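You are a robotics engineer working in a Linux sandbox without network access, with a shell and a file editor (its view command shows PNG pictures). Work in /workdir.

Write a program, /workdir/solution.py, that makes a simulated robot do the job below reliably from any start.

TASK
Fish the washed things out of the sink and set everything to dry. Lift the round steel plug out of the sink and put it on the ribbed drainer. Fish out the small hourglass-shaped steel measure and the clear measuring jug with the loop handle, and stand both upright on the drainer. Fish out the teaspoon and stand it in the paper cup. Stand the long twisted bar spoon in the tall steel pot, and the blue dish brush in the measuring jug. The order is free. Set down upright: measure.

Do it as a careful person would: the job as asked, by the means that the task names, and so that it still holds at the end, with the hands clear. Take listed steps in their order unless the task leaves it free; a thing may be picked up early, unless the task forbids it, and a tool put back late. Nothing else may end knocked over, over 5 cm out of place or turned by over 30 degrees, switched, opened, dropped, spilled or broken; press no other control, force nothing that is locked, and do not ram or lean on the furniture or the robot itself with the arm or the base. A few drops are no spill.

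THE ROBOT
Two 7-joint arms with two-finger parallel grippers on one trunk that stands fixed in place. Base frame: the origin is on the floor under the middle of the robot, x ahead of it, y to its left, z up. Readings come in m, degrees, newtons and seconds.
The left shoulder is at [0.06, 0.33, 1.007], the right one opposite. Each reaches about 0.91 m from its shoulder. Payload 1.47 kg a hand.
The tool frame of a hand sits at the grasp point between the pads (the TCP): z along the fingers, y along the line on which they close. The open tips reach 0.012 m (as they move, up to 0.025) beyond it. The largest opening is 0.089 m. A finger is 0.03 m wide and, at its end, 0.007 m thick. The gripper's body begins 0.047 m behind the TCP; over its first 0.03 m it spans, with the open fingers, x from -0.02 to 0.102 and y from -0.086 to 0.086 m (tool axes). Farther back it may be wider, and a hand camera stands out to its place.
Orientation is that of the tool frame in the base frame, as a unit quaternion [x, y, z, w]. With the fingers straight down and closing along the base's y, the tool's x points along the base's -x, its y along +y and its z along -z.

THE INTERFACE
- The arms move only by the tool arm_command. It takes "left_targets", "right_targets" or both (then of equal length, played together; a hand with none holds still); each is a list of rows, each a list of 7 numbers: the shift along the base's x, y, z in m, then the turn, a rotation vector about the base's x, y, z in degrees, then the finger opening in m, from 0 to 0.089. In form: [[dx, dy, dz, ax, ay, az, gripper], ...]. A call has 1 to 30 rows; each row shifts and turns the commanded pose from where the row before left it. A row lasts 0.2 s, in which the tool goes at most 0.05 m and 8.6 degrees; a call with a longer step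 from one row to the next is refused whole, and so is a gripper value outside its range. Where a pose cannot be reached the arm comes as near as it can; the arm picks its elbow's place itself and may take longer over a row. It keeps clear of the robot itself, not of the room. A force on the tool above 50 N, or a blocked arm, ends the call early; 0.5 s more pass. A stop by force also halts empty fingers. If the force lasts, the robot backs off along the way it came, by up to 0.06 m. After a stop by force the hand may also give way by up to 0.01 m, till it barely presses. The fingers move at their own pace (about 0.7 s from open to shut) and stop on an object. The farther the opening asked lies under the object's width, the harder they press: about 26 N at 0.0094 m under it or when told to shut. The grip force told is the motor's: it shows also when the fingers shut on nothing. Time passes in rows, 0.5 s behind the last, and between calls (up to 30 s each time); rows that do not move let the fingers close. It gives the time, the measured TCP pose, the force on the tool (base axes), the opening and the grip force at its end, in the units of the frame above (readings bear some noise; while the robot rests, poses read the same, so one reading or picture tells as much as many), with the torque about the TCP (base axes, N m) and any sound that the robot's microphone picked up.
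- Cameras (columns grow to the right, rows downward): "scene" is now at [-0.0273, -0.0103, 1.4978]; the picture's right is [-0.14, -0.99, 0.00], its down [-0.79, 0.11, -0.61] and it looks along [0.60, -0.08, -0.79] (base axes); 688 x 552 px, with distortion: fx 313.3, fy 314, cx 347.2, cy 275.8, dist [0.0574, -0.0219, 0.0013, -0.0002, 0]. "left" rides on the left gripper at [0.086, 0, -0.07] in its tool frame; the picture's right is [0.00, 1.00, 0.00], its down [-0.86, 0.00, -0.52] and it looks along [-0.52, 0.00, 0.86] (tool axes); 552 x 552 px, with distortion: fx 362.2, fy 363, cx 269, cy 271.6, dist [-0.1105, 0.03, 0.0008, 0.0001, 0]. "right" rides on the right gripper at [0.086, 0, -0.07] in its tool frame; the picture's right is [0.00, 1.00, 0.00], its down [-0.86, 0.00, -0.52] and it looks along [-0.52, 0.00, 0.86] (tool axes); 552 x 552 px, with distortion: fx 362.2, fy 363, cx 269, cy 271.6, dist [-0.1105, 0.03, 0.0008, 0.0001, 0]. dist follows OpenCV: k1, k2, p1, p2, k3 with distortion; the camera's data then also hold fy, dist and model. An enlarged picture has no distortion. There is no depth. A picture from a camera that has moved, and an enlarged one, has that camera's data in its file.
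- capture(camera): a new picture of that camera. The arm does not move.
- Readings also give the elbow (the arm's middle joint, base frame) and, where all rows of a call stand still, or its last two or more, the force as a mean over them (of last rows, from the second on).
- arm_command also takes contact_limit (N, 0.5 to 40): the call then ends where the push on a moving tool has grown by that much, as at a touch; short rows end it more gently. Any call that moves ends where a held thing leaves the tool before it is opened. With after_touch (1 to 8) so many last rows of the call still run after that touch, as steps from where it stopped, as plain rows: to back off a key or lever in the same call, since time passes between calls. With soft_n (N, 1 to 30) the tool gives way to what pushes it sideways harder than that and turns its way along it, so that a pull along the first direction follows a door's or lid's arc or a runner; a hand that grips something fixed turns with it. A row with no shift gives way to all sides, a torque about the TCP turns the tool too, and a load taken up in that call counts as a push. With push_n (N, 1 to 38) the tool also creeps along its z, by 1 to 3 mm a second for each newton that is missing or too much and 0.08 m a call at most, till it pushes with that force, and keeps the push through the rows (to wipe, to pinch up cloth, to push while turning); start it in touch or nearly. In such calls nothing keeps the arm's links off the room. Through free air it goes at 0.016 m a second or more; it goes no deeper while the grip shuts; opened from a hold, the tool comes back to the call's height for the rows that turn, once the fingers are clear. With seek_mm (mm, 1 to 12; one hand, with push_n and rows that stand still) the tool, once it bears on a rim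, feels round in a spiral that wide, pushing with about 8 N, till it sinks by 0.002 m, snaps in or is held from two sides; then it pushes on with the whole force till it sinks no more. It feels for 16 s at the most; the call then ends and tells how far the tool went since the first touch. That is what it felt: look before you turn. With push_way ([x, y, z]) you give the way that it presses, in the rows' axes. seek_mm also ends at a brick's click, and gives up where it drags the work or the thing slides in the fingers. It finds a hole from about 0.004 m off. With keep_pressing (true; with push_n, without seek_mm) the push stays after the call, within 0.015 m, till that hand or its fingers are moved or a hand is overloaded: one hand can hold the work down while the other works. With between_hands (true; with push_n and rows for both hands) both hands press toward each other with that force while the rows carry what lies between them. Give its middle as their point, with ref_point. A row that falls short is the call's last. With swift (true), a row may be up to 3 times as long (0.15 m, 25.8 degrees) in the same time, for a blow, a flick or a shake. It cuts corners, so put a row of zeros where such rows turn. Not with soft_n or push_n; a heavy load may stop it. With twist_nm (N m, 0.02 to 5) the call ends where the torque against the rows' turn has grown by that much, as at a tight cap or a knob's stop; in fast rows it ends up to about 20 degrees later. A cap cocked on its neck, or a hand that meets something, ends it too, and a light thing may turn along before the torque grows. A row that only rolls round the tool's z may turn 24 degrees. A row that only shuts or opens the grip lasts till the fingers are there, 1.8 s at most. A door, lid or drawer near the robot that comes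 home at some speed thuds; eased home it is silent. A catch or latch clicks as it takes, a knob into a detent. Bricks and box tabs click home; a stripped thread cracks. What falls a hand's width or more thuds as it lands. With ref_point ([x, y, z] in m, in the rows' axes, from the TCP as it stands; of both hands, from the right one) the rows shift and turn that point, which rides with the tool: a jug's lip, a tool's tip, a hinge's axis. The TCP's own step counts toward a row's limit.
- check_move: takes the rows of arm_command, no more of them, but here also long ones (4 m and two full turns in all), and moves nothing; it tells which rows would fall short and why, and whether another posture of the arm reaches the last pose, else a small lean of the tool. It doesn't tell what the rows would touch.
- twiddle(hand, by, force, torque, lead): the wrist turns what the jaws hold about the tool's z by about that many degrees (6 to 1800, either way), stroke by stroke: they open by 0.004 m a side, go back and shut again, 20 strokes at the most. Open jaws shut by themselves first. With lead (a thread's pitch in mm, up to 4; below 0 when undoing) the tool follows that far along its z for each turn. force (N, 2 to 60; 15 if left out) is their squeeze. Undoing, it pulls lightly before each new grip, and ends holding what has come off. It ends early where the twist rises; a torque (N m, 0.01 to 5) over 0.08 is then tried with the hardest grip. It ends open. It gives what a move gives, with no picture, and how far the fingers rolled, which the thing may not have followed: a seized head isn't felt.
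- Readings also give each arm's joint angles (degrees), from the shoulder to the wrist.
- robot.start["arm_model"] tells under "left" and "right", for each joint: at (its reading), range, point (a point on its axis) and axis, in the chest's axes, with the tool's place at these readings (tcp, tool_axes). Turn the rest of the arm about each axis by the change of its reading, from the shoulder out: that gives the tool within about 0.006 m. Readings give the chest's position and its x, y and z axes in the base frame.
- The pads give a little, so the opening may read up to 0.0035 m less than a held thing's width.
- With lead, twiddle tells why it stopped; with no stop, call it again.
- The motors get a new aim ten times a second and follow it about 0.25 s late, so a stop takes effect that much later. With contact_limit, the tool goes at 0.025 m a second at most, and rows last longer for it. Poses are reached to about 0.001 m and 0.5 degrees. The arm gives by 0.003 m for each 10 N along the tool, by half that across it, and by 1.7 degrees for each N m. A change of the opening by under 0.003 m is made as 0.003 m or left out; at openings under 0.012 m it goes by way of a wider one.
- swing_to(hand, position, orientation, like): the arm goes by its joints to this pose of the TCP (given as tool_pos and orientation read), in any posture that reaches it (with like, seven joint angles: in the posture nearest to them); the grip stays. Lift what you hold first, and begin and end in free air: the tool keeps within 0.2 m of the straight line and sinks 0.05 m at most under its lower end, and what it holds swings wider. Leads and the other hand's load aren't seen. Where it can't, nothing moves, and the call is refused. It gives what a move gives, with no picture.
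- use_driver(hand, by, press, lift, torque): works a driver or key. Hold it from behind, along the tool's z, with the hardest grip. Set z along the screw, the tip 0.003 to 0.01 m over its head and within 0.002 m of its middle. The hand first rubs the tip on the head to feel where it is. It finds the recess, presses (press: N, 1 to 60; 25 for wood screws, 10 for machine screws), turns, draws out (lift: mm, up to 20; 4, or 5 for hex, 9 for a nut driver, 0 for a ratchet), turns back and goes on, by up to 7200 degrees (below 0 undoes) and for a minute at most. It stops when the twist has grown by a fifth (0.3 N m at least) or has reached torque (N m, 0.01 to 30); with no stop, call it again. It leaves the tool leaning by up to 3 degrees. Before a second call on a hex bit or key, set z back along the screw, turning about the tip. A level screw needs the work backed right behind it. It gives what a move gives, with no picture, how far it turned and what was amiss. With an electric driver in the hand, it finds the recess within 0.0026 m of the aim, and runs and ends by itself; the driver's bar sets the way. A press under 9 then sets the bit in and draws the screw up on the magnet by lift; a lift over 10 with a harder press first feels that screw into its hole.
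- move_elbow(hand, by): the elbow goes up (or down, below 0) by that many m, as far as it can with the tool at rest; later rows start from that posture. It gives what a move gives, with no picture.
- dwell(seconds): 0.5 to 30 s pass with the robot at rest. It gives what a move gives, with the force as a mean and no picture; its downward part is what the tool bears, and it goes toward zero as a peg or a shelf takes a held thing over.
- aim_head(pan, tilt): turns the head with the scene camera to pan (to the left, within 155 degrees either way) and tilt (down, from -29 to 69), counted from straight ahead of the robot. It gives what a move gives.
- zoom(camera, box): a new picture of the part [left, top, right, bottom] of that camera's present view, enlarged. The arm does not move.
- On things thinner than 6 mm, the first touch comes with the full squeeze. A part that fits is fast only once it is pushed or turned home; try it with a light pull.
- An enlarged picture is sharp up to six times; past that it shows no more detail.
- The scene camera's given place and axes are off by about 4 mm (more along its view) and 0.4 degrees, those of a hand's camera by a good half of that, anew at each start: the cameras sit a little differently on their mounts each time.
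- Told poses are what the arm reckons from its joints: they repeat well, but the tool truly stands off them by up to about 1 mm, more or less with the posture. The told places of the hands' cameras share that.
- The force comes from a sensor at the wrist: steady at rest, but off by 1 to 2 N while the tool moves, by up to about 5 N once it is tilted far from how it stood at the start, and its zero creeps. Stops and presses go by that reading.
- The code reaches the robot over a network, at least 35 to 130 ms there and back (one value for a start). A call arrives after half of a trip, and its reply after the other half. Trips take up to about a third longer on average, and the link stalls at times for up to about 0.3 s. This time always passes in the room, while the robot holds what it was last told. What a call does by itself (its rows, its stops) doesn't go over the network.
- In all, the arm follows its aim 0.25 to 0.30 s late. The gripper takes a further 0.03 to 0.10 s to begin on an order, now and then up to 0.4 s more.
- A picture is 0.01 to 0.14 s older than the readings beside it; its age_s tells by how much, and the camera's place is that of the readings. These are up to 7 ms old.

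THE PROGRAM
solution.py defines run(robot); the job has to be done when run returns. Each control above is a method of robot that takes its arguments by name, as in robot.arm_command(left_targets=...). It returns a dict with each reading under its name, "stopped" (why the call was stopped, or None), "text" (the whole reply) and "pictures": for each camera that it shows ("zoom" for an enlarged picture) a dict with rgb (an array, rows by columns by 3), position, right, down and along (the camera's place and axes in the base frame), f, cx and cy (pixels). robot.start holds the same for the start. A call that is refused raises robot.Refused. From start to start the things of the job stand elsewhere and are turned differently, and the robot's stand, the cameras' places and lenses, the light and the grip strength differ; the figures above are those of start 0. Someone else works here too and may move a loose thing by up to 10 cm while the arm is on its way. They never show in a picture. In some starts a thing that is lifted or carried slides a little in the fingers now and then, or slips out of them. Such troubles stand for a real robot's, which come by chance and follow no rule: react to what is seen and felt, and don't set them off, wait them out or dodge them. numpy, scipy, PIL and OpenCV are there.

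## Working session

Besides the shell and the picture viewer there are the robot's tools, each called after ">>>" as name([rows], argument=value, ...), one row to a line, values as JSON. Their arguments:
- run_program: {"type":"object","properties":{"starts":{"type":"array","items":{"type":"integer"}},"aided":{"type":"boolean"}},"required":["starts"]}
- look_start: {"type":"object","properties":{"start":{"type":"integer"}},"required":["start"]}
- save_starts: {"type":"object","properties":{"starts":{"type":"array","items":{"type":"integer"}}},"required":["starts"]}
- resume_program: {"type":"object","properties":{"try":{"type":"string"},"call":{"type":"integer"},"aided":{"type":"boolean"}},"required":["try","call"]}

Start 0 reads:
time_s: 0.0
left_tool_pos: [0.3866, 0.0623, 1.1183]
left_orientation: [0.0, 1.0, 0.0, 0.0]
left_ft_force: [0.0, 0.0, 0.0]
left_moment: [0.0, 0.0, 0.0]
left_grip_width: 0.089
left_grasp_force: 0.0
left_joint angles: [44.0, -10.1, -4.1, 102.9, -0.7, 87.2, -140.0]
left_elbow: [0.0631, 0.333, 1.305]
right_tool_pos: [0.3203, -0.2258, 1.2085]
right_orientation: [0.0, 1.0, 0.0, 0.0]
right_ft_force: [0.0, 0.0, 0.0]
right_moment: [0.0, 0.0, 0.0]
right_grip_width: 0.089
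right_grasp_force: 0.1
right_joint angles: [69.9, -36.8, -25.6, 103.7, -16.0, 109.6, -136.6]
right_elbow: [0.0339, -0.4669, 1.2702]
chest position: [-0.0001, 0.0, 1.0071]
chest axes: [[1.0, 0.0004, 0.0], [-0.0004, 1.0, 0.0], [0.0, 0.0, 1.0]]
head pan, tilt: [-7.8, 52.6]
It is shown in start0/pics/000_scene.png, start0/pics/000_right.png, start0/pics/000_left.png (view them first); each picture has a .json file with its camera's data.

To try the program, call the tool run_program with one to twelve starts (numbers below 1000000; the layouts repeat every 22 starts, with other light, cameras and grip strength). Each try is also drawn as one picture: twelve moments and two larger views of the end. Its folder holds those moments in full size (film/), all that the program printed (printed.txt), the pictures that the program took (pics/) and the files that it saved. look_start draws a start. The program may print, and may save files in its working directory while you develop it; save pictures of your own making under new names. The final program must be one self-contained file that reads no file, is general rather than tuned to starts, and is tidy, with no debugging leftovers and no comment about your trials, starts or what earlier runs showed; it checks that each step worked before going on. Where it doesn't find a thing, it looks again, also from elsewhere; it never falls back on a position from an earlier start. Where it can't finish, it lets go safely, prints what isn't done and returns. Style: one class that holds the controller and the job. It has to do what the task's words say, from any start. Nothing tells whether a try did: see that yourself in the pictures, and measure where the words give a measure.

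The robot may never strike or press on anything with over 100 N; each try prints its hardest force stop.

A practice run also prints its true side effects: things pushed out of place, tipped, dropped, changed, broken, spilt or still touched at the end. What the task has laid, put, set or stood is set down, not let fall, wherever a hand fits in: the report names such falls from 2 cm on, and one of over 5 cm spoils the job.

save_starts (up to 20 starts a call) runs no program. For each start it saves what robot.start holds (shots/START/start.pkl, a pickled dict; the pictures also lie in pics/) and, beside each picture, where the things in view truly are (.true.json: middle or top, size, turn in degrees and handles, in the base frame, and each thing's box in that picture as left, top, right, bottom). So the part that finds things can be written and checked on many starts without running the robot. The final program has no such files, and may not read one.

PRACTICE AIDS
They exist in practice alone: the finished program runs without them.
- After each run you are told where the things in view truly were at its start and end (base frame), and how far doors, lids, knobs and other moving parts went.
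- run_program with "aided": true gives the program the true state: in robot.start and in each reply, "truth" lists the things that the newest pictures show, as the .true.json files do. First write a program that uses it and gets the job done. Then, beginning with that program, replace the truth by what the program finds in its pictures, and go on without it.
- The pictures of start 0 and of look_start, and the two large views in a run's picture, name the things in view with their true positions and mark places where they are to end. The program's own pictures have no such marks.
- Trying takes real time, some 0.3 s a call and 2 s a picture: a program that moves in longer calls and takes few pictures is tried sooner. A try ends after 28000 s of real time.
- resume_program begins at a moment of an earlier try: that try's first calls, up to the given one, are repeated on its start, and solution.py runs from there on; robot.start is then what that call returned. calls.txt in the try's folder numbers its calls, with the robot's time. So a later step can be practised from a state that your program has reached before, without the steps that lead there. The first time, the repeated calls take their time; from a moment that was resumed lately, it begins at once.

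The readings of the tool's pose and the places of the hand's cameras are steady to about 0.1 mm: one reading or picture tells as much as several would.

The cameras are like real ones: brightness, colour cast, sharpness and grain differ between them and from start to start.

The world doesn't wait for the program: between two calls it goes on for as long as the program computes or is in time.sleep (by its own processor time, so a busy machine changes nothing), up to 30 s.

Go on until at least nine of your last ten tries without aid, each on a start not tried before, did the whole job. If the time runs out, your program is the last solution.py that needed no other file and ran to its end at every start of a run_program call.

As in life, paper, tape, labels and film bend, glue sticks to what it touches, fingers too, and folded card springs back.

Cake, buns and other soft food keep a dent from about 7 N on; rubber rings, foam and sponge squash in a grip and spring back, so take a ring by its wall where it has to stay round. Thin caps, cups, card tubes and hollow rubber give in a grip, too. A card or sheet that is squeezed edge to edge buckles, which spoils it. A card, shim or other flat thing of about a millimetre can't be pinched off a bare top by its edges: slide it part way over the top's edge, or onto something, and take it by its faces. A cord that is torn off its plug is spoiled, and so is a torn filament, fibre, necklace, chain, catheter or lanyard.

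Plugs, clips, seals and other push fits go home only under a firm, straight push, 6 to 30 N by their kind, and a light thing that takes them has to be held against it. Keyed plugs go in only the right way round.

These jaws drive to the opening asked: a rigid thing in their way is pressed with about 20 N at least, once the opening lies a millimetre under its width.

```bash
cd /workdir; ls -laR . | head -50; cat start0/pics/*.json; nproc; free -g; python3 -c "import cv2, numpy, scipy, sys; print(cv2.__version__, numpy.__version__, scipy.__version__, sys.version)"; pip list 2>/dev/null
```

```text
.:
total 16
drwxr-xr-x  4 agent agent 4096 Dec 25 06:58 .
drwxr-xr-x 22 root  root  4096 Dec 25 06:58 ..
drwxr-xr-x  2 agent agent 4096 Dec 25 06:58 pics
drwxr-xr-x  3 agent agent 4096 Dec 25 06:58 start0

./pics:
total 8
drwxr-xr-x 2 agent agent 4096 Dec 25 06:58 .
drwxr-xr-x 4 agent agent 4096 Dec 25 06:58 ..

./start0:
total 12
drwxr-xr-x 3 agent agent 4096 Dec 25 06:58 .
drwxr-xr-x 4 agent agent 4096 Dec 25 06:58 ..
drwxr-xr-x 2 agent agent 4096 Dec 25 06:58 pics

./start0/pics:
total 1300
drwxr-xr-x 2 agent agent   4096 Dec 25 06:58 .
drwxr-xr-x 3 agent agent   4096 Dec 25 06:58 ..
-rw-r--r-- 1 agent agent    271 Jan  1  1970 000_left.json
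-rw-r--r-- 1 agent agent 363029 Jan  1  1970 000_left.png
-rw-r--r-- 1 agent agent    273 Jan  1  1970 000_right.json
-rw-r--r-- 1 agent agent 376907 Jan  1  1970 000_right.png
-rw-r--r-- 1 agent agent    278 Jan  1  1970 000_scene.json
-rw-r--r-- 1 agent agent 564257 Jan  1  1970 000_scene.png
{"position": [0.3001, 0.0619, 1.1889], "right": [-0.0014, 1.0, -0.0001], "down": [0.8558, 0.0012, 0.5173], "along": [0.5173, 0.0006, -0.8558], "f": 362.2, "cx": 269.0, "cy": 271.6, "fy": 363.0, "dist": [-0.1105, 0.03, 0.0008, 0.0001, 0], "model": "radial", "age_s": 0.04}{"position": [0.2349, -0.2264, 1.2788], "right": [-0.0012, 1.0, -0.0001], "down": [0.8554, 0.0012, 0.5179], "along": [0.5179, 0.0005, -0.8554], "f": 362.2, "cx": 269.0, "cy": 271.6, "fy": 363.0, "dist": [-0.1105, 0.03, 0.0008, 0.0001, 0], "model": "radial", "age_s": 0.043}{"position": [-0.0273, -0.0103, 1.4978], "right": [-0.1361, -0.9907, 0.0], "down": [-0.7866, 0.108, -0.6079], "along": [0.6022, -0.0827, -0.794], "f": 313.3, "cx": 347.2, "cy": 275.8, "fy": 314.0, "dist": [0.0574, -0.0219, 0.0013, -0.0002, 0], "model": "radial", "age_s": 0.027}2
               total        used        free      shared  buff/cache   available
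Mem:               3           0           3           0           0           3
Swap:              0           0           0
4.12.0 2.3.5 1.16.1 3.13.15 (main, Aug  5 2026, 12:25:43) [GCC 15.3.0]
```

View /workdir/start0/pics/000_scene.png

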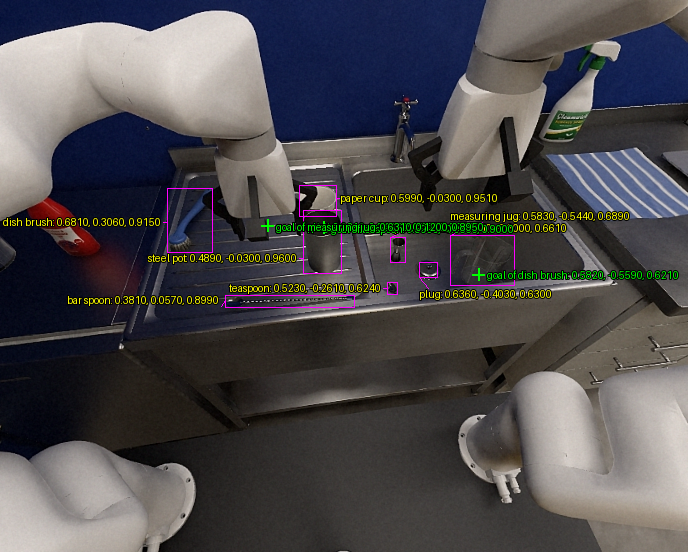

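View /workdir/start0/pics/000_left.png

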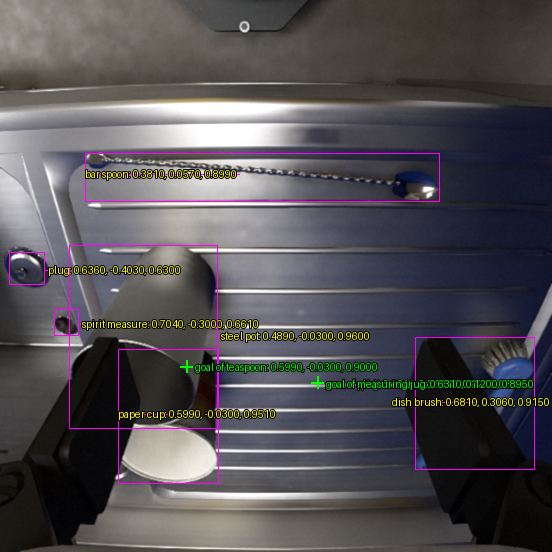

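View /workdir/start0/pics/000_right.png

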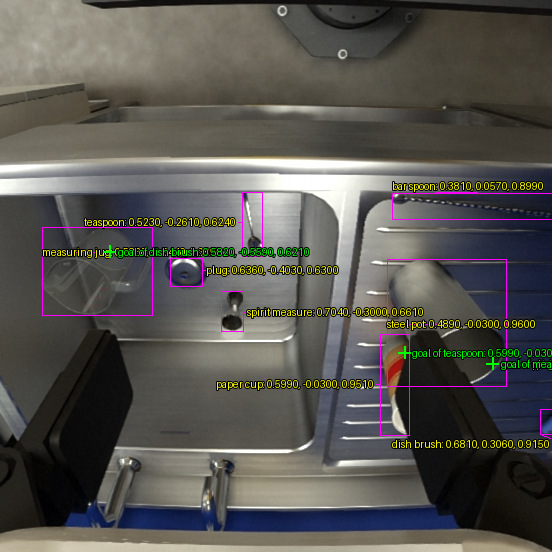

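>>> save_starts(starts=[0,1,2,3,4,5,6,7,8,9,10,11,12,13,14,15,16,17,18,19])

```text
shots/0: start.pkl, pics/000_scene.true.json, pics/000_right.true.json, pics/000_left.true.json
shots/1: start.pkl, pics/000_scene.true.json, pics/000_right.true.json, pics/000_left.true.json
shots/2: start.pkl, pics/000_scene.true.json, pics/000_right.true.json, pics/000_left.true.json
shots/3: start.pkl, pics/000_scene.true.json, pics/000_right.true.json, pics/000_left.true.json
shots/4: start.pkl, pics/000_scene.true.json, pics/000_right.true.json, pics/000_left.true.json
shots/5: start.pkl, pics/000_scene.true.json, pics/000_right.true.json, pics/000_left.true.json
shots/6: start.pkl, pics/000_scene.true.json, pics/000_right.true.json, pics/000_left.true.json
shots/7: start.pkl, pics/000_scene.true.json, pics/000_right.true.json, pics/000_left.true.json
shots/8: start.pkl, pics/000_scene.true.json, pics/000_right.true.json, pics/000_left.true.json
shots/9: start.pkl, pics/000_scene.true.json, pics/000_right.true.json, pics/000_left.true.json
shots/10: start.pkl, pics/000_scene.true.json, pics/000_right.true.json, pics/000_left.true.json
shots/11: start.pkl, pics/000_scene.true.json, pics/000_right.true.json, pics/000_left.true.json
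shots/12: start.pkl, pics/000_scene.true.json, pics/000_right.true.json, pics/000_left.true.json
shots/13: start.pkl, pics/000_scene.true.json, pics/000_right.true.json, pics/000_left.true.json
shots/14: start.pkl, pics/000_scene.true.json, pics/000_right.true.json, pics/000_left.true.json
shots/15: start.pkl, pics/000_scene.true.json, pics/000_right.true.json, pics/000_left.true.json
shots/16: start.pkl, pics/000_scene.true.json, pics/000_right.true.json, pics/000_left.true.json
shots/17: start.pkl, pics/000_scene.true.json, pics/000_right.true.json, pics/000_left.true.json
shots/18: start.pkl, pics/000_scene.true.json, pics/000_right.true.json, pics/000_left.true.json
shots/19: start.pkl, pics/000_scene.true.json, pics/000_right.true.json, pics/000_left.true.json
```

>>> save_starts(starts=[20,21,22,23,24,25])

```text
shots/20: start.pkl, pics/000_scene.true.json, pics/000_right.true.json, pics/000_left.true.json
shots/21: start.pkl, pics/000_scene.true.json, pics/000_right.true.json, pics/000_left.true.json
shots/22: start.pkl, pics/000_scene.true.json, pics/000_right.true.json, pics/000_left.true.json
shots/23: start.pkl, pics/000_scene.true.json, pics/000_right.true.json, pics/000_left.true.json
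shots/24: start.pkl, pics/000_scene.true.json, pics/000_right.true.json, pics/000_left.true.json
shots/25: start.pkl, pics/000_scene.true.json, pics/000_right.true.json, pics/000_left.true.json
```

```bash
cd /workdir; ls shots/0 shots/0/pics; python3 -m json.tool shots/0/pics/000_scene.true.json | tr -d ' \n' | sed 's/{"name/\n{"name/g'; echo; python3 -c "
import pickle
s=pickle.load(open('shots/0/start.pkl','rb'))
for k,v in s.items():
    if k=='pictures':
        for c,p in v.items(): print(c,{a:(b if a!='rgb' else b.shape) for a,b in p.items()})
    else: print(k,':',v)
"
```

```text
shots/0:
pics
start.pkl

shots/0/pics:
000_left.json
000_left.png
000_left.true.json
000_right.json
000_right.png
000_right.true.json
000_scene.json
000_scene.png
000_scene.true.json
{"time_s":0.0,"things":[
{"name":"plug","centre":[0.636,-0.403,0.63],"size":[0.068,0.068,0.027],"yaw":90.0,"tilt":0,"foot_top_z":[0.617,0.644],"handles":[[0.636,-0.403,0.639]],"box":[419,262,437,277]},
{"name":"steelsinkdrainer","top":[0.631,0.12,0.895],"size":[0.46,0.51],"yaw":-90.0},
{"name":"spiritmeasure","centre":[0.704,-0.3,0.661],"size":[0.044,0.042,0.088],"yaw":36.0,"tilt":0,"foot_top_z":[0.617,0.705],"box":[390,237,405,262]},
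{"name":"barspoon","centre":[0.381,0.057,0.899],"size":[0.29,0.024,0.007],"yaw":85.0,"tilt":0,"foot_top_z":[0.895,0.902],"handles":[[0.377,0.014,0.898]],"box":[225,295,354,307]},
{"name":"teaspoon","centre":[0.523,-0.261,0.624],"size":[0.14,0.029,0.014],"yaw":9.0,"tilt":0,"foot_top_z":[0.617,0.631],"handles":[[0.504,-0.264,0.624]],"box":[387,282,397,294]},
{"name":"papercup","top":[0.599,-0.03,0.9],"size":[0.042,0.042],"yaw":91.0},
{"name":"measuringjug","centre":[0.583,-0.544,0.689],"size":[0.173,0.12,0.145],"yaw":86.0,"tilt":0,"foot_top_z":[0.617,0.762],"handles":[[0.589,-0.464,0.697]],"box":[450,235,514,285]},
{"name":"dishbrush","centre":[0.681,0.306,0.915],"size":[0.25,0.05,0.039],"yaw":169.0,"tilt":0,"foot_top_z":[0.895,0.934],"handles":[[0.745,0.294,0.908]],"box":[167,188,212,252]},
{"name":"jug","top":[0.582,-0.559,0.621],"size":[0.072,0.072],"yaw":86.0},
{"name":"steelpot","centre":[0.489,-0.03,0.96],"size":[0.084,0.082,0.13],"yaw":105.0,"tilt":0,"foot_top_z":[0.895,1.025],"box":[303,210,341,273]},
{"name":"papercup","centre":[0.599,-0.03,0.951],"size":[0.09,0.088,0.112],"yaw":91.0,"tilt":0,"foot_top_z":[0.895,1.007],"box":[299,185,336,216]}]}
stopped : None
text : time_s: 0.0
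left_tool_pos: [0.3866, 0.0623, 1.1183]
left_orientation: [0.0, 1.0, 0.0, 0.0]
left_ft_force: [0.0, 0.0, 0.0]
left_moment: [0.0, 0.0, 0.0]
left_grip_width: 0.089
left_grasp_force: 0.0
left_joint angles: [44.0, -10.1, -4.1, 102.9, -0.7, 87.2, -140.0]
left_elbow: [0.0631, 0.333, 1.305]
right_tool_pos: [0.3203, -0.2258, 1.2085]
right_orientation: [0.0, 1.0, 0.0, 0.0]
right_ft_force: [0.0, 0.0, 0.0]
right_moment: [0.0, 0.0, 0.0]
right_grip_width: 0.089
right_grasp_force: 0.1
right_joint angles: [69.9, -36.8, -25.6, 103.7, -16.0, 109.6, -136.6]
right_elbow: [0.0339, -0.4669, 1.2702]
chest position: [-0.0001, 0.0, 1.0071]
chest axes: [[1.0, 0.0004, 0.0], [-0.0004, 1.0, 0.0], [0.0, 0.0, 1.0]]
head pan, tilt: [-7.8, 52.6]
time_s : 0.0
left_tool_pos : [0.3866, 0.0623, 1.1183]
left_orientation : [0.0, 1.0, 0.0, 0.0]
left_ft_force : [0.0, 0.0, 0.0]
left_moment : [0.0, 0.0, 0.0]
left_grip_width : 0.089
left_grasp_force : 0.0
left_joint angles : [44.0, -10.1, -4.1, 102.9, -0.7, 87.2, -140.0]
left_elbow : [0.0631, 0.333, 1.305]
right_tool_pos : [0.3203, -0.2258, 1.2085]
right_orientation : [0.0, 1.0, 0.0, 0.0]
right_ft_force : [0.0, 0.0, 0.0]
right_moment : [0.0, 0.0, 0.0]
right_grip_width : 0.089
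right_grasp_force : 0.1
right_joint angles : [69.9, -36.8, -25.6, 103.7, -16.0, 109.6, -136.6]
right_elbow : [0.0339, -0.4669, 1.2702]
chest position : [-0.0001, 0.0, 1.0071]
chest axes : [[1.0, 0.0004, 0.0], [-0.0004, 1.0, 0.0], [0.0, 0.0, 1.0]]
head pan, tilt : [-7.8, 52.6]
scene {'position': array([-0.0273, -0.0103,  1.4978]), 'right': array([-0.1361, -0.9907,  0.    ]), 'down': array([-0.7866,  0.108 , -0.6079]), 'along': array([ 0.6022, -0.0827, -0.794 ]), 'f': 313.3, 'cx': 347.2, 'cy': 275.8, 'fy': 314.0, 'dist': array([ 0.0574, -0.0219,  0.0013, -0.0002,  0.    ]), 'model': 'radial', 'age_s': 0.027, 'rgb': (552, 688, 3)}
right {'position': array([ 0.2349, -0.2264,  1.2788]), 'right': array([-1.2e-03,  1.0e+00, -1.0e-04]), 'down': array([0.8554, 0.0012, 0.5179]), 'along': array([ 5.179e-01,  5.000e-04, -8.554e-01]), 'f': 362.2, 'cx': 269.0, 'cy': 271.6, 'fy': 363.0, 'dist': array([-1.105e-01,  3.000e-02,  8.000e-04,  1.000e-04,  0.000e+00]), 'model': 'radial', 'age_s': 0.043, 'rgb': (552, 552, 3)}
left {'position': array([0.3001, 0.0619, 1.1889]), 'right': array([-1.4e-03,  1.0e+00, -1.0e-04]), 'down': array([0.8558, 0.0012, 0.5173]), 'along': array([ 5.173e-01,  6.000e-04, -8.558e-01]), 'f': 362.2, 'cx': 269.0, 'cy': 271.6, 'fy': 363.0, 'dist': array([-1.105e-01,  3.000e-02,  8.000e-04,  1.000e-04,  0.000e+00]), 'model': 'radial', 'age_s': 0.04, 'rgb': (552, 552, 3)}
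arm_model : {'left': {'at': [43.96, -10.09, -4.07, 102.91, -0.71, 87.19, -140.0], 'range': [[-175.0, 175.0], [-116.0, 118.0], [-175.0, 175.0], [-3.0, 181.0], [-175.0, 175.0], [-95.0, 178.0], [-175.0, 175.0]], 'point': [[0.06, 0.33, 0.0], [0.06, 0.33, 0.0], [0.023, 0.3656, 0.2885], [0.0627, 0.3325, 0.2976], [0.3284, 0.111, 0.3581], [0.3284, 0.111, 0.3581], [0.3866, 0.0622, 0.261]], 'axis': [[0.0, 0.0, -1.0], [0.6941, 0.7199, 0.0], [0.1261, -0.1216, -0.9845], [0.6421, 0.7665, -0.0124], [-0.7652, 0.6418, 0.0495], [0.6426, 0.7662, 0.0], [0.0004, -0.0003, 1.0]], 'slides': [False, False, False, False, False, False, False], 'tcp': [0.3865, 0.0622, 0.1112], 'tool_axes': [[-1.0, -0.0002, 0.0004], [-0.0002, 1.0, 0.0003], [-0.0004, 0.0003, -1.0]]}, 'right': {'at': [69.86, -36.83, -25.61, 103.68, -15.98, 109.6, -136.61], 'range': [[-175.0, 175.0], [-116.0, 118.0], [-175.0, 175.0], [-3.0, 181.0], [-175.0, 175.0], [-95.0, 178.0], [-175.0, 175.0]], 'point': [[0.06, -0.33, 0.0], [0.06, -0.33, 0.0], [-0.0005, -0.4949, 0.2345], [0.0339, -0.4671, 0.2629], [0.2648, -0.2782, 0.4481], [0.2648, -0.2782, 0.4481], [0.3201, -0.226, 0.3512]], 'axis': [[0.0, 0.0, 1.0], [-0.9389, 0.3442, 0.0], [-0.2064, -0.5629, 0.8004], [-0.7276, 0.6352, 0.2591], [0.6845, 0.647, 0.336], [-0.6869, 0.7267, -0.0001], [0.0005, 0.0003, -1.0]], 'slides': [False, False, False, False, False, False, False], 'tcp': [0.3201, -0.226, 0.2014], 'tool_axes': [[-1.0, 0.0, -0.0005], [0.0, 1.0, 0.0003], [0.0005, 0.0003, -1.0]]}}
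```

```bash
cd /workdir; cat > lst.py <<'E'
import json,pickle,sys
T={}
for s in range(26):
    d={}
    for c in ('scene','left','right'):
        for t in json.load(open(f'shots/{s}/pics/000_{c}.true.json'))['things']:
            d[t['name']+('_top' if 'top' in t else '')]=t
    T[s]=d
names=sorted({k for d in T.values() for k in d})
for n in names:
    print('==',n)
    for s in T:
        t=T[s].get(n)
        if t: print(s,t.get('centre',t.get('top')),t['size'],t['yaw'],t.get('tilt',''),t.get('foot_top_z',''),t.get('handles',''))
        else: print(s,None)
E
python3 lst.py | grep -v '^2[3-5] ' | head -300
```

```text
== bar spoon
0 [0.381, 0.057, 0.899] [0.29, 0.024, 0.007] 85.0 0 [0.895, 0.902] [[0.377, 0.014, 0.898]]
1 [0.381, 0.225, 0.899] [0.29, 0.024, 0.007] 114.0 0 [0.895, 0.902] [[0.399, 0.185, 0.898]]
2 [0.31, 0.25, 0.899] [0.29, 0.024, 0.007] 90.0 0 [0.895, 0.902] [[0.31, 0.207, 0.898]]
3 [0.439, 0.349, 0.899] [0.29, 0.024, 0.007] -92.0 0 [0.895, 0.902] [[0.44, 0.392, 0.898]]
4 [0.497, 0.235, 0.899] [0.29, 0.024, 0.007] 158.0 0 [0.895, 0.902] [[0.537, 0.219, 0.898]]
5 [0.41, 0.2, 0.899] [0.29, 0.024, 0.007] 90.0 0 [0.895, 0.902] [[0.41, 0.157, 0.898]]
6 [0.26, 0.3, 0.899] [0.29, 0.024, 0.007] 90.0 0 [0.895, 0.902] [[0.26, 0.257, 0.898]]
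7 [0.31, 0.25, 0.899] [0.29, 0.024, 0.007] 90.0 0 [0.895, 0.902] [[0.31, 0.207, 0.898]]
8 [0.517, 0.141, 0.899] [0.29, 0.024, 0.007] 7.0 0 [0.895, 0.902] [[0.474, 0.136, 0.898]]
9 [0.315, -0.075, 0.9] [0.29, 0.024, 0.007] -46.0 0 [0.895, 0.905] [[0.285, -0.044, 0.899]]
10 [0.478, 0.172, 0.9] [0.29, 0.024, 0.007] 148.0 1 [0.895, 0.905] [[0.514, 0.149, 0.899]]
11 [0.46, 0.3, 0.899] [0.29, 0.024, 0.007] 90.0 0 [0.895, 0.902] [[0.46, 0.257, 0.898]]
12 [0.456, 0.294, 0.899] [0.29, 0.024, 0.007] 3.0 0 [0.895, 0.902] [[0.412, 0.292, 0.898]]
13 [0.297, 0.186, 0.899] [0.29, 0.024, 0.007] 113.0 0 [0.895, 0.902] [[0.314, 0.146, 0.898]]
14 [0.41, 0.25, 0.899] [0.29, 0.024, 0.007] 90.0 0 [0.895, 0.902] [[0.41, 0.207, 0.898]]
15 [0.414, 0.204, 0.899] [0.29, 0.024, 0.007] -92.0 0 [0.895, 0.902] [[0.415, 0.248, 0.898]]
16 [0.381, 0.195, 0.899] [0.29, 0.024, 0.007] -88.0 0 [0.895, 0.902] [[0.379, 0.239, 0.898]]
17 [0.302, 0.118, 0.899] [0.29, 0.024, 0.007] 80.0 0 [0.895, 0.902] [[0.295, 0.076, 0.898]]
18 [0.379, 0.143, 0.899] [0.29, 0.024, 0.007] 136.0 0 [0.895, 0.902] [[0.41, 0.113, 0.898]]
19 [0.471, 0.392, 0.899] [0.29, 0.024, 0.007] -175.0 0 [0.895, 0.902] [[0.514, 0.396, 0.898]]
20 [0.365, 0.157, 0.899] [0.29, 0.024, 0.007] 84.0 0 [0.895, 0.902] [[0.361, 0.114, 0.898]]
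21 [0.31, 0.15, 0.899] [0.29, 0.024, 0.007] 90.0 0 [0.895, 0.902] [[0.31, 0.107, 0.898]]
22 [0.381, 0.057, 0.899] [0.29, 0.024, 0.007] 85.0 0 [0.895, 0.902] [[0.377, 0.014, 0.898]]
== dish brush
0 [0.681, 0.306, 0.915] [0.25, 0.05, 0.039] 169.0 0 [0.895, 0.934] [[0.745, 0.294, 0.908]]
1 [0.673, 0.22, 0.915] [0.25, 0.05, 0.039] 95.0 0 [0.895, 0.934] [[0.679, 0.155, 0.908]]
2 [0.67, 0.478, 0.915] [0.25, 0.05, 0.039] 129.0 6 [0.892, 0.937] [[0.712, 0.428, 0.908]]
3 [0.78, 0.495, 0.915] [0.25, 0.05, 0.039] 5.0 0 [0.895, 0.934] [[0.715, 0.488, 0.908]]
4 [0.547, 0.433, 0.915] [0.25, 0.05, 0.039] -29.0 0 [0.895, 0.934] [[0.49, 0.464, 0.908]]
5 [0.77, 0.372, 0.915] [0.25, 0.05, 0.039] -29.0 0 [0.895, 0.934] [[0.713, 0.403, 0.908]]
6 [0.576, 0.496, 0.915] [0.25, 0.05, 0.039] -36.0 0 [0.895, 0.934] [[0.523, 0.534, 0.908]]
7 [0.599, 0.452, 0.915] [0.25, 0.05, 0.039] 100.0 2 [0.894, 0.935] [[0.611, 0.388, 0.908]]
8 [0.45, 0.359, 0.915] [0.25, 0.05, 0.039] -98.0 0 [0.895, 0.934] [[0.458, 0.424, 0.908]]
9 [0.393, 0.178, 0.915] [0.25, 0.05, 0.039] 88.0 0 [0.895, 0.934] [[0.391, 0.113, 0.908]]
10 [0.736, 0.467, 0.915] [0.25, 0.05, 0.039] -5.0 0 [0.895, 0.934] [[0.671, 0.472, 0.908]]
11 [0.726, 0.41, 0.915] [0.25, 0.05, 0.039] -60.0 0 [0.895, 0.934] [[0.693, 0.466, 0.908]]
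12 [0.427, 0.445, 0.915] [0.25, 0.05, 0.039] 133.0 0 [0.895, 0.934] [[0.471, 0.398, 0.908]]
13 [0.401, 0.386, 0.915] [0.25, 0.05, 0.039] 5.0 0 [0.895, 0.934] [[0.336, 0.38, 0.908]]
14 [0.7, 0.278, 0.915] [0.25, 0.05, 0.039] 9.0 0 [0.895, 0.934] [[0.636, 0.267, 0.908]]
15 [0.689, 0.413, 0.915] [0.25, 0.05, 0.039] -4.0 0 [0.895, 0.934] [[0.624, 0.417, 0.908]]
16 [0.591, 0.388, 0.915] [0.25, 0.05, 0.039] 50.0 5 [0.893, 0.938] [[0.549, 0.338, 0.908]]
17 [0.63, 0.279, 0.915] [0.25, 0.05, 0.039] -151.0 0 [0.895, 0.934] [[0.687, 0.311, 0.908]]
18 [0.569, 0.248, 0.915] [0.25, 0.05, 0.039] 72.0 0 [0.895, 0.934] [[0.549, 0.186, 0.908]]
19 [0.743, 0.419, 0.915] [0.25, 0.05, 0.039] 110.0 5 [0.893, 0.937] [[0.767, 0.358, 0.908]]
20 [0.533, 0.44, 0.915] [0.25, 0.05, 0.039] 4.0 5 [0.893, 0.937] [[0.468, 0.435, 0.908]]
21 [0.632, 0.259, 0.915] [0.25, 0.05, 0.039] 155.0 0 [0.895, 0.934] [[0.691, 0.232, 0.908]]
22 [0.681, 0.306, 0.915] [0.25, 0.05, 0.039] 169.0 0 [0.895, 0.934] [[0.745, 0.294, 0.908]]
== jug_top
0 [0.582, -0.559, 0.621] [0.072, 0.072] 86.0   
1 [0.445, -0.293, 0.621] [0.072, 0.072] -146.0   
2 [0.434, -0.346, 0.621] [0.072, 0.072] -49.0   
3 [0.831, -0.298, 0.621] [0.072, 0.072] -95.0   
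4 [0.481, -0.424, 0.621] [0.072, 0.072] -9.0   
5 [0.765, -0.295, 0.621] [0.072, 0.072] 95.0   
6 [0.356, -0.302, 0.621] [0.072, 0.072] -18.0   
7 [0.641, -0.344, 0.621] [0.072, 0.072] -159.0   
8 [0.499, -0.364, 0.621] [0.072, 0.072] -167.0   
9 [0.437, -0.628, 0.621] [0.072, 0.072] -160.0   
10 [0.488, -0.283, 0.621] [0.072, 0.072] 96.0   
11 [0.688, -0.338, 0.621] [0.072, 0.072] -178.0   
12 [0.616, -0.367, 0.621] [0.072, 0.072] 116.0   
13 [0.472, -0.448, 0.621] [0.072, 0.072] -66.0   
14 [0.522, -0.338, 0.621] [0.072, 0.072] 13.0   
15 [0.714, -0.453, 0.621] [0.072, 0.072] 177.0   
16 [0.756, -0.388, 0.621] [0.072, 0.072] 95.0   
17 [0.677, -0.315, 0.621] [0.072, 0.072] -91.0   
18 [0.472, -0.476, 0.621] [0.072, 0.072] -18.0   
19 [0.554, -0.435, 0.621] [0.072, 0.072] 179.0   
20 [0.536, -0.451, 0.621] [0.072, 0.072] 167.0   
21 [0.383, -0.456, 0.621] [0.072, 0.072] -68.0   
22 [0.582, -0.559, 0.621] [0.072, 0.072] 86.0   
== measuring jug
0 [0.583, -0.544, 0.689] [0.173, 0.12, 0.145] 86.0 0 [0.617, 0.762] [[0.589, -0.464, 0.697]]
1 [0.433, -0.301, 0.689] [0.173, 0.12, 0.145] -146.0 0 [0.617, 0.762] [[0.367, -0.347, 0.697]]
2 [0.444, -0.357, 0.689] [0.173, 0.12, 0.145] -49.0 0 [0.617, 0.762] [[0.496, -0.418, 0.697]]
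3 [0.829, -0.313, 0.69] [0.173, 0.12, 0.145] -95.0 0 [0.617, 0.762] [[0.822, -0.393, 0.697]]
4 [0.496, -0.426, 0.689] [0.173, 0.12, 0.145] -9.0 0 [0.617, 0.762] [[0.575, -0.439, 0.697]]
5 [0.764, -0.28, 0.689] [0.173, 0.12, 0.145] 95.0 0 [0.617, 0.762] [[0.757, -0.2, 0.697]]
6 [0.37, -0.306, 0.689] [0.173, 0.12, 0.145] -18.0 0 [0.617, 0.762] [[0.446, -0.331, 0.697]]
7 [0.627, -0.349, 0.689] [0.173, 0.12, 0.145] -159.0 0 [0.617, 0.762] [[0.552, -0.378, 0.697]]
8 [0.485, -0.367, 0.689] [0.173, 0.12, 0.145] -167.0 0 [0.617, 0.762] [[0.407, -0.385, 0.697]]
9 [0.423, -0.633, 0.689] [0.173, 0.12, 0.145] -160.0 0 [0.617, 0.762] [[0.348, -0.66, 0.697]]
10 [0.486, -0.268, 0.689] [0.173, 0.12, 0.145] 96.0 0 [0.617, 0.762] [[0.477, -0.189, 0.697]]
11 [0.673, -0.339, 0.689] [0.173, 0.12, 0.145] -178.0 0 [0.617, 0.762] [[0.593, -0.341, 0.697]]
12 [0.61, -0.354, 0.689] [0.173, 0.12, 0.145] 116.0 0 [0.617, 0.762] [[0.574, -0.282, 0.697]]
13 [0.478, -0.461, 0.689] [0.173, 0.12, 0.145] -66.0 0 [0.617, 0.762] [[0.51, -0.535, 0.697]]
14 [0.536, -0.335, 0.689] [0.173, 0.12, 0.145] 13.0 0 [0.617, 0.762] [[0.614, -0.316, 0.697]]
15 [0.7, -0.452, 0.689] [0.173, 0.12, 0.145] 177.0 0 [0.617, 0.762] [[0.619, -0.448, 0.697]]
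16 [0.755, -0.373, 0.689] [0.173, 0.12, 0.145] 95.0 0 [0.617, 0.762] [[0.748, -0.293, 0.697]]
17 [0.677, -0.33, 0.689] [0.173, 0.12, 0.145] -91.0 0 [0.617, 0.762] [[0.676, -0.41, 0.697]]
18 [0.486, -0.48, 0.689] [0.173, 0.12, 0.145] -18.0 0 [0.617, 0.762] [[0.563, -0.505, 0.697]]
19 [0.54, -0.435, 0.689] [0.173, 0.12, 0.145] 179.0 0 [0.617, 0.762] [[0.459, -0.433, 0.697]]
20 [0.522, -0.448, 0.689] [0.173, 0.12, 0.145] 167.0 0 [0.617, 0.762] [[0.444, -0.429, 0.697]]
21 [0.388, -0.47, 0.689] [0.173, 0.12, 0.145] -68.0 0 [0.617, 0.762] [[0.418, -0.544, 0.697]]
22 [0.583, -0.544, 0.689] [0.173, 0.12, 0.145] 86.0 0 [0.617, 0.762] [[0.589, -0.464, 0.697]]
== paper cup
0 [0.599, -0.03, 0.951] [0.09, 0.088, 0.112] 91.0 0 [0.895, 1.007] 
1 [0.541, 0.274, 0.951] [0.09, 0.088, 0.112] 22.0 0 [0.895, 1.007] 
2 [0.544, 0.274, 0.951] [0.09, 0.088, 0.112] 89.0 0 [0.895, 1.007] 
3 None
4 [0.367, 0.432, 0.951] [0.09, 0.088, 0.112] 90.0 0 [0.895, 1.007] 
5 [0.538, 0.264, 0.951] [0.09, 0.088, 0.112] -119.0 0 [0.895, 1.007] 
6 [0.351, 0.46, 0.951] [0.09, 0.088, 0.112] -140.0 0 [0.895, 1.007] 
7 [0.572, 0.196, 0.951] [0.09, 0.088, 0.112] -27.0 0 [0.895, 1.007] 
8 None
9 [0.524, 0.031, 0.951] [0.09, 0.088, 0.112] -153.0 0 [0.895, 1.007] 
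10 [0.528, 0.521, 0.951] [0.09, 0.088, 0.112] 165.0 0 [0.895, 1.007] 
11 [0.533, 0.247, 0.951] [0.09, 0.088, 0.112] -90.0 0 [0.895, 1.007] 
12 [0.56, 0.175, 0.951] [0.09, 0.088, 0.112] 21.0 0 [0.895, 1.007] 
13 [0.497, 0.22, 0.951] [0.09, 0.088, 0.112] 82.0 0 [0.895, 1.007] 
14 [0.497, 0.328, 0.951] [0.09, 0.088, 0.112] -145.0 0 [0.895, 1.007] 
15 [0.501, 0.231, 0.951] [0.09, 0.088, 0.112] -95.0 0 [0.895, 1.007] 
16 [0.724, 0.167, 0.951] [0.09, 0.088, 0.112] -10.0 0 [0.895, 1.007] 
17 [0.428, 0.026, 0.951] [0.09, 0.088, 0.112] 80.0 0 [0.895, 1.007] 
18 [0.402, 0.366, 0.951] [0.09, 0.088, 0.112] 152.0 0 [0.895, 1.007] 
19 [0.569, 0.293, 0.951] [0.09, 0.088, 0.112] -180.0 0 [0.895, 1.007] 
20 None
21 [0.402, 0.359, 0.951] [0.09, 0.088, 0.112] -13.0 0 [0.895, 1.007] 
22 [0.599, -0.03, 0.951] [0.09, 0.088, 0.112] 91.0 0 [0.895, 1.007] 
== paper cup_top
0 [0.599, -0.03, 0.9] [0.042, 0.042] 91.0   
1 [0.541, 0.274, 0.9] [0.042, 0.042] 22.0   
2 [0.544, 0.274, 0.9] [0.042, 0.042] 89.0   
3 [0.754, 0.348, 0.9] [0.042, 0.042] -175.0   
4 [0.367, 0.432, 0.9] [0.042, 0.042] 90.0   
5 [0.538, 0.264, 0.9] [0.042, 0.042] -119.0   
6 [0.351, 0.46, 0.9] [0.042, 0.042] -140.0   
7 [0.572, 0.196, 0.9] [0.042, 0.042] -27.0   
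8 [0.603, 0.315, 0.9] [0.042, 0.042] 157.0   
9 None
10 [0.528, 0.521, 0.9] [0.042, 0.042] 165.0   
11 [0.533, 0.247, 0.9] [0.042, 0.042] -90.0   
12 [0.56, 0.175, 0.9] [0.042, 0.042] 21.0   
13 [0.497, 0.22, 0.9] [0.042, 0.042] 82.0   
14 [0.497, 0.328, 0.9] [0.042, 0.042] -145.0   
15 [0.501, 0.231, 0.9] [0.042, 0.042] -95.0   
16 [0.724, 0.167, 0.9] [0.042, 0.042] -10.0   
17 None
18 [0.402, 0.366, 0.9] [0.042, 0.042] 152.0   
19 [0.569, 0.293, 0.9] [0.042, 0.042] -180.0   
20 [0.602, 0.233, 0.9] [0.042, 0.042] 173.0   
21 [0.402, 0.359, 0.9] [0.042, 0.042] -13.0   
22 [0.599, -0.03, 0.9] [0.042, 0.042] 91.0   
== plug
0 [0.636, -0.403, 0.63] [0.068, 0.068, 0.027] 90.0 0 [0.617, 0.644] [[0.636, -0.403, 0.639]]
1 [0.586, -0.253, 0.63] [0.068, 0.068, 0.027] 90.0 0 [0.617, 0.644] [[0.586, -0.253, 0.639]]
2 [0.538, -0.195, 0.63] [0.068, 0.068, 0.027] -94.0 0 [0.617, 0.644] [[0.538, -0.195, 0.639]]
3 [0.666, -0.131, 0.63] [0.068, 0.068, 0.027] 94.0 0 [0.617, 0.644] [[0.666, -0.131, 0.639]]
4 [0.574, -0.241, 0.63] [0.068, 0.068, 0.027] -92.0 0 [0.617, 0.644] [[0.574, -0.241, 0.639]]
5 [0.617, -0.257, 0.63] [0.068, 0.068, 0.027] 19.0 0 [0.617, 0.644] [[0.617, -0.257, 0.639]]
6 [0.486, -0.153, 0.63] [0.068, 0.068, 0.027] 90.0 0 [0.617, 0.644] [[0.486, -0.153, 0.639]]
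7 [0.528, -0.191, 0.63] [0.068, 0.068, 0.027] -124.0 0 [0.617, 0.644] [[0.528, -0.191, 0.639]]
8 [0.654, -0.199, 0.63] [0.068, 0.068, 0.027] 20.0 0 [0.617, 0.644] [[0.654, -0.199, 0.639]]
9 [0.498, -0.456, 0.63] [0.068, 0.068, 0.027] -11.0 0 [0.617, 0.644] [[0.498, -0.456, 0.639]]
10 [0.657, -0.19, 0.63] [0.068, 0.068, 0.027] 126.0 0 [0.617, 0.644] [[0.657, -0.19, 0.639]]
11 [0.68, -0.146, 0.63] [0.068, 0.068, 0.027] 64.0 0 [0.617, 0.644] [[0.68, -0.146, 0.639]]
12 [0.586, -0.203, 0.63] [0.068, 0.068, 0.027] 90.0 0 [0.617, 0.644] [[0.586, -0.203, 0.639]]
13 [0.486, -0.303, 0.63] [0.068, 0.068, 0.027] 90.0 0 [0.617, 0.644] [[0.486, -0.303, 0.639]]
14 [0.636, -0.203, 0.63] [0.068, 0.068, 0.027] 90.0 0 [0.617, 0.644] [[0.636, -0.203, 0.639]]
15 [0.627, -0.301, 0.63] [0.068, 0.068, 0.027] -134.0 0 [0.617, 0.644] [[0.627, -0.301, 0.639]]
16 [0.619, -0.283, 0.63] [0.068, 0.068, 0.027] -105.0 0 [0.617, 0.644] [[0.619, -0.283, 0.639]]
17 [0.529, -0.295, 0.63] [0.068, 0.068, 0.027] -106.0 0 [0.617, 0.644] [[0.529, -0.295, 0.639]]
18 [0.554, -0.285, 0.63] [0.068, 0.068, 0.027] -71.0 0 [0.617, 0.644] [[0.554, -0.285, 0.639]]
19 [0.586, -0.253, 0.63] [0.068, 0.068, 0.027] 90.0 0 [0.617, 0.644] [[0.586, -0.253, 0.639]]
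20 [0.59, -0.284, 0.63] [0.068, 0.068, 0.027] 45.0 0 [0.617, 0.644] [[0.59, -0.284, 0.639]]
21 [0.536, -0.303, 0.63] [0.068, 0.068, 0.027] 90.0 0 [0.617, 0.644] [[0.536, -0.303, 0.639]]
22 [0.636, -0.403, 0.63] [0.068, 0.068, 0.027] 90.0 0 [0.617, 0.644] [[0.636, -0.403, 0.639]]
== spirit measure
0 [0.704, -0.3, 0.661] [0.044, 0.042, 0.088] 36.0 0 [0.617, 0.705] 
1 [0.642, -0.171, 0.661] [0.044, 0.042, 0.088] -58.0 0 [0.617, 0.705] 
2 [0.579, -0.107, 0.661] [0.044, 0.042, 0.088] -137.0 0 [0.617, 0.705] 
3 [0.754, -0.044, 0.661] [0.044, 0.042, 0.088] 43.0 0 [0.617, 0.705] 
4 [0.751, -0.138, 0.661] [0.044, 0.042, 0.088] -88.0 0 [0.617, 0.705] 
5 [0.717, -0.139, 0.661] [0.044, 0.042, 0.088] -149.0 0 [0.617, 0.705] 
6 [0.521, 0.053, 0.661] [0.044, 0.042, 0.088] -129.0 0 [0.617, 0.705] 
7 [0.381, 0.023, 0.661] [0.044, 0.042, 0.088] 73.0 0 [0.617, 0.705] 
8 [0.61, -0.062, 0.661] [0.044, 0.042, 0.088] -67.0 0 [0.617, 0.705] 
9 [0.656, -0.398, 0.661] [0.044, 0.042, 0.088] -139.0 0 [0.617, 0.705] 
10 [0.775, -0.024, 0.661] [0.044, 0.042, 0.088] 0.0 0 [0.617, 0.705] 
11 [0.625, 0.04, 0.661] [0.044, 0.042, 0.088] -146.0 0 [0.617, 0.705] 
12 [0.674, -0.131, 0.661] [0.044, 0.042, 0.088] -120.0 0 [0.617, 0.705] 
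13 [0.38, -0.201, 0.661] [0.044, 0.042, 0.088] 6.0 0 [0.617, 0.705] 
14 [0.722, -0.12, 0.661] [0.044, 0.042, 0.088] 84.0 0 [0.617, 0.705] 
15 [0.723, -0.33, 0.661] [0.044, 0.042, 0.088] 70.0 0 [0.617, 0.705] 
16 [0.617, -0.122, 0.661] [0.044, 0.042, 0.088] 46.0 0 [0.617, 0.705] 
17 [0.684, -0.163, 0.661] [0.044, 0.042, 0.088] -58.0 0 [0.617, 0.705] 
18 [0.439, -0.312, 0.661] [0.044, 0.042, 0.088] 51.0 0 [0.617, 0.705] 
19 [0.619, -0.071, 0.661] [0.044, 0.042, 0.088] -179.0 0 [0.617, 0.705] 
20 [0.421, -0.088, 0.661] [0.044, 0.042, 0.088] 66.0 0 [0.617, 0.705] 
21 [0.464, -0.148, 0.661] [0.044, 0.042, 0.088] 66.0 0 [0.617, 0.705] 
22 [0.704, -0.3, 0.661] [0.044, 0.042, 0.088] 36.0 0 [0.617, 0.705] 
== spoon pot_top
0 None
1 [0.574, 0.124, 0.899] [0.056, 0.056] 180.0   
2 None
3 [0.755, 0.186, 0.899] [0.056, 0.056] -78.0   
4 [0.647, 0.109, 0.899] [0.056, 0.056] 86.0   
5 [0.723, 0.106, 0.899] [0.056, 0.056] 119.0   
6 [0.526, 0.313, 0.899] [0.056, 0.056] -101.0   
7 None
8 [0.746, 0.125, 0.899] [0.056, 0.056] -69.0   
9 None
10 [0.683, 0.215, 0.899] [0.056, 0.056] 166.0   
11 [0.634, 0.182, 0.899] [0.056, 0.056] 1.0   
12 [0.694, 0.252, 0.899] [0.056, 0.056] 32.0   
13 None
14 None
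15 [0.627, 0.228, 0.899] [0.056, 0.056] -50.0   
16 [0.492, 0.135, 0.899] [0.056, 0.056] -152.0   
17 [0.582, 0.017, 0.899] [0.056, 0.056] 28.0   
18 [0.603, 0.038, 0.899] [0.056, 0.056] -155.0   
19 None
20 None
21 [0.582, 0.092, 0.899] [0.056, 0.056] 158.0   
22 None
== steel pot
0 [0.489, -0.03, 0.96] [0.084, 0.082, 0.13] 105.0 0 [0.895, 1.025] 
1 [0.574, 0.124, 0.96] [0.084, 0.082, 0.13] 180.0 0 [0.895, 1.025] 
2 [0.513, 0.124, 0.96] [0.084, 0.082, 0.13] 59.0 0 [0.895, 1.025] 
3 None
4 [0.647, 0.109, 0.96] [0.084, 0.082, 0.13] 86.0 0 [0.895, 1.025] 
5 None
6 [0.526, 0.313, 0.96] [0.084, 0.082, 0.13] -101.0 0 [0.895, 1.025] 
7 [0.41, 0.197, 0.96] [0.084, 0.082, 0.13] 149.0 0 [0.895, 1.025] 
8 None
9 [0.5, -0.121, 0.96] [0.084, 0.082, 0.13] -162.0 0 [0.895, 1.025] 
10 [0.683, 0.215, 0.96] [0.084, 0.082, 0.13] 166.0 0 [0.895, 1.025] 
11 [0.634, 0.182, 0.96] [0.084, 0.082, 0.13] 1.0 0 [0.895, 1.025] 
12 [0.694, 0.252, 0.96] [0.084, 0.082, 0.13] 32.0 0 [0.895, 1.025] 
13 [0.506, 0.075, 0.96] [0.084, 0.082, 0.13] 77.0 0 [0.895, 1.025] 
14 [0.62, 0.12, 0.96] [0.084, 0.082, 0.13] -62.0 0 [0.895, 1.025] 
15 [0.627, 0.228, 0.96] [0.084, 0.082, 0.13] -50.0 0 [0.895, 1.025] 
16 [0.492, 0.135, 0.96] [0.084, 0.082, 0.13] -152.0 0 [0.895, 1.025] 
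17 [0.582, 0.017, 0.96] [0.084, 0.082, 0.13] 28.0 0 [0.895, 1.025] 
18 [0.603, 0.038, 0.96] [0.084, 0.082, 0.13] -155.0 0 [0.895, 1.025] 
19 [0.619, 0.083, 0.96] [0.084, 0.082, 0.13] -79.0 0 [0.895, 1.025] 
20 [0.471, 0.018, 0.96] [0.084, 0.082, 0.13] 64.0 0 [0.895, 1.025] 
21 [0.582, 0.092, 0.96] [0.084, 0.082, 0.13] 158.0 0 [0.895, 1.025] 
22 [0.489, -0.03, 0.96] [0.084, 0.082, 0.13] 105.0 0 [0.895, 1.025] 
== steel sink cold tap head
0 None
1 None
2 None
3 None
4 None
5 NoneTraceback (most recent call last):
  File "/workdir/lst.py", line 14, in <module>
    if t: print(s,t.get('centre',t.get('top')),t['size'],t['yaw'],t.get('tilt',''),t.get('foot_top_z',''),t.get('handles',''))
                                               ~^^^^^^^^
KeyError: 'size'
```

```bash
cd /workdir; mkdir -p v; cat > mont.py <<'E'
import sys,cv2,numpy as np
def mont(files,out,cols,scale=1.0,labels=None):
    ims=[cv2.imread(f) if isinstance(f,str) else f for f in files]
    ims=[cv2.resize(i,None,fx=scale,fy=scale,interpolation=cv2.INTER_AREA if scale<1 else cv2.INTER_CUBIC) for i in ims]
    h=max(i.shape[0] for i in ims); w=max(i.shape[1] for i in ims)
    rows=(len(ims)+cols-1)//cols
    M=np.zeros((rows*h,cols*w,3),np.uint8)
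    for k,i in enumerate(ims):
        if i.ndim==2: i=cv2.cvtColor(i,cv2.COLOR_GRAY2BGR)
        i=i.copy()
        l=labels[k] if labels else (files[k][-28:] if isinstance(files[k],str) else str(k))
        cv2.putText(i,str(l),(3,14),cv2.FONT_HERSHEY_SIMPLEX,0.45,(0,255,255),1,cv2.LINE_AA)
        M[k//cols*h:k//cols*h+i.shape[0],k%cols*w:k%cols*w+i.shape[1]]=i
    cv2.imwrite(out,M)
if __name__=='__main__':
    mont(sys.argv[4:],sys.argv[1],int(sys.argv[2]),float(sys.argv[3]))
E
python3 mont.py v/a.png 3 0.8 shots/{1,2,3,4,5,6,7,8,9}/pics/000_scene.png
```

```text
(no output)
```

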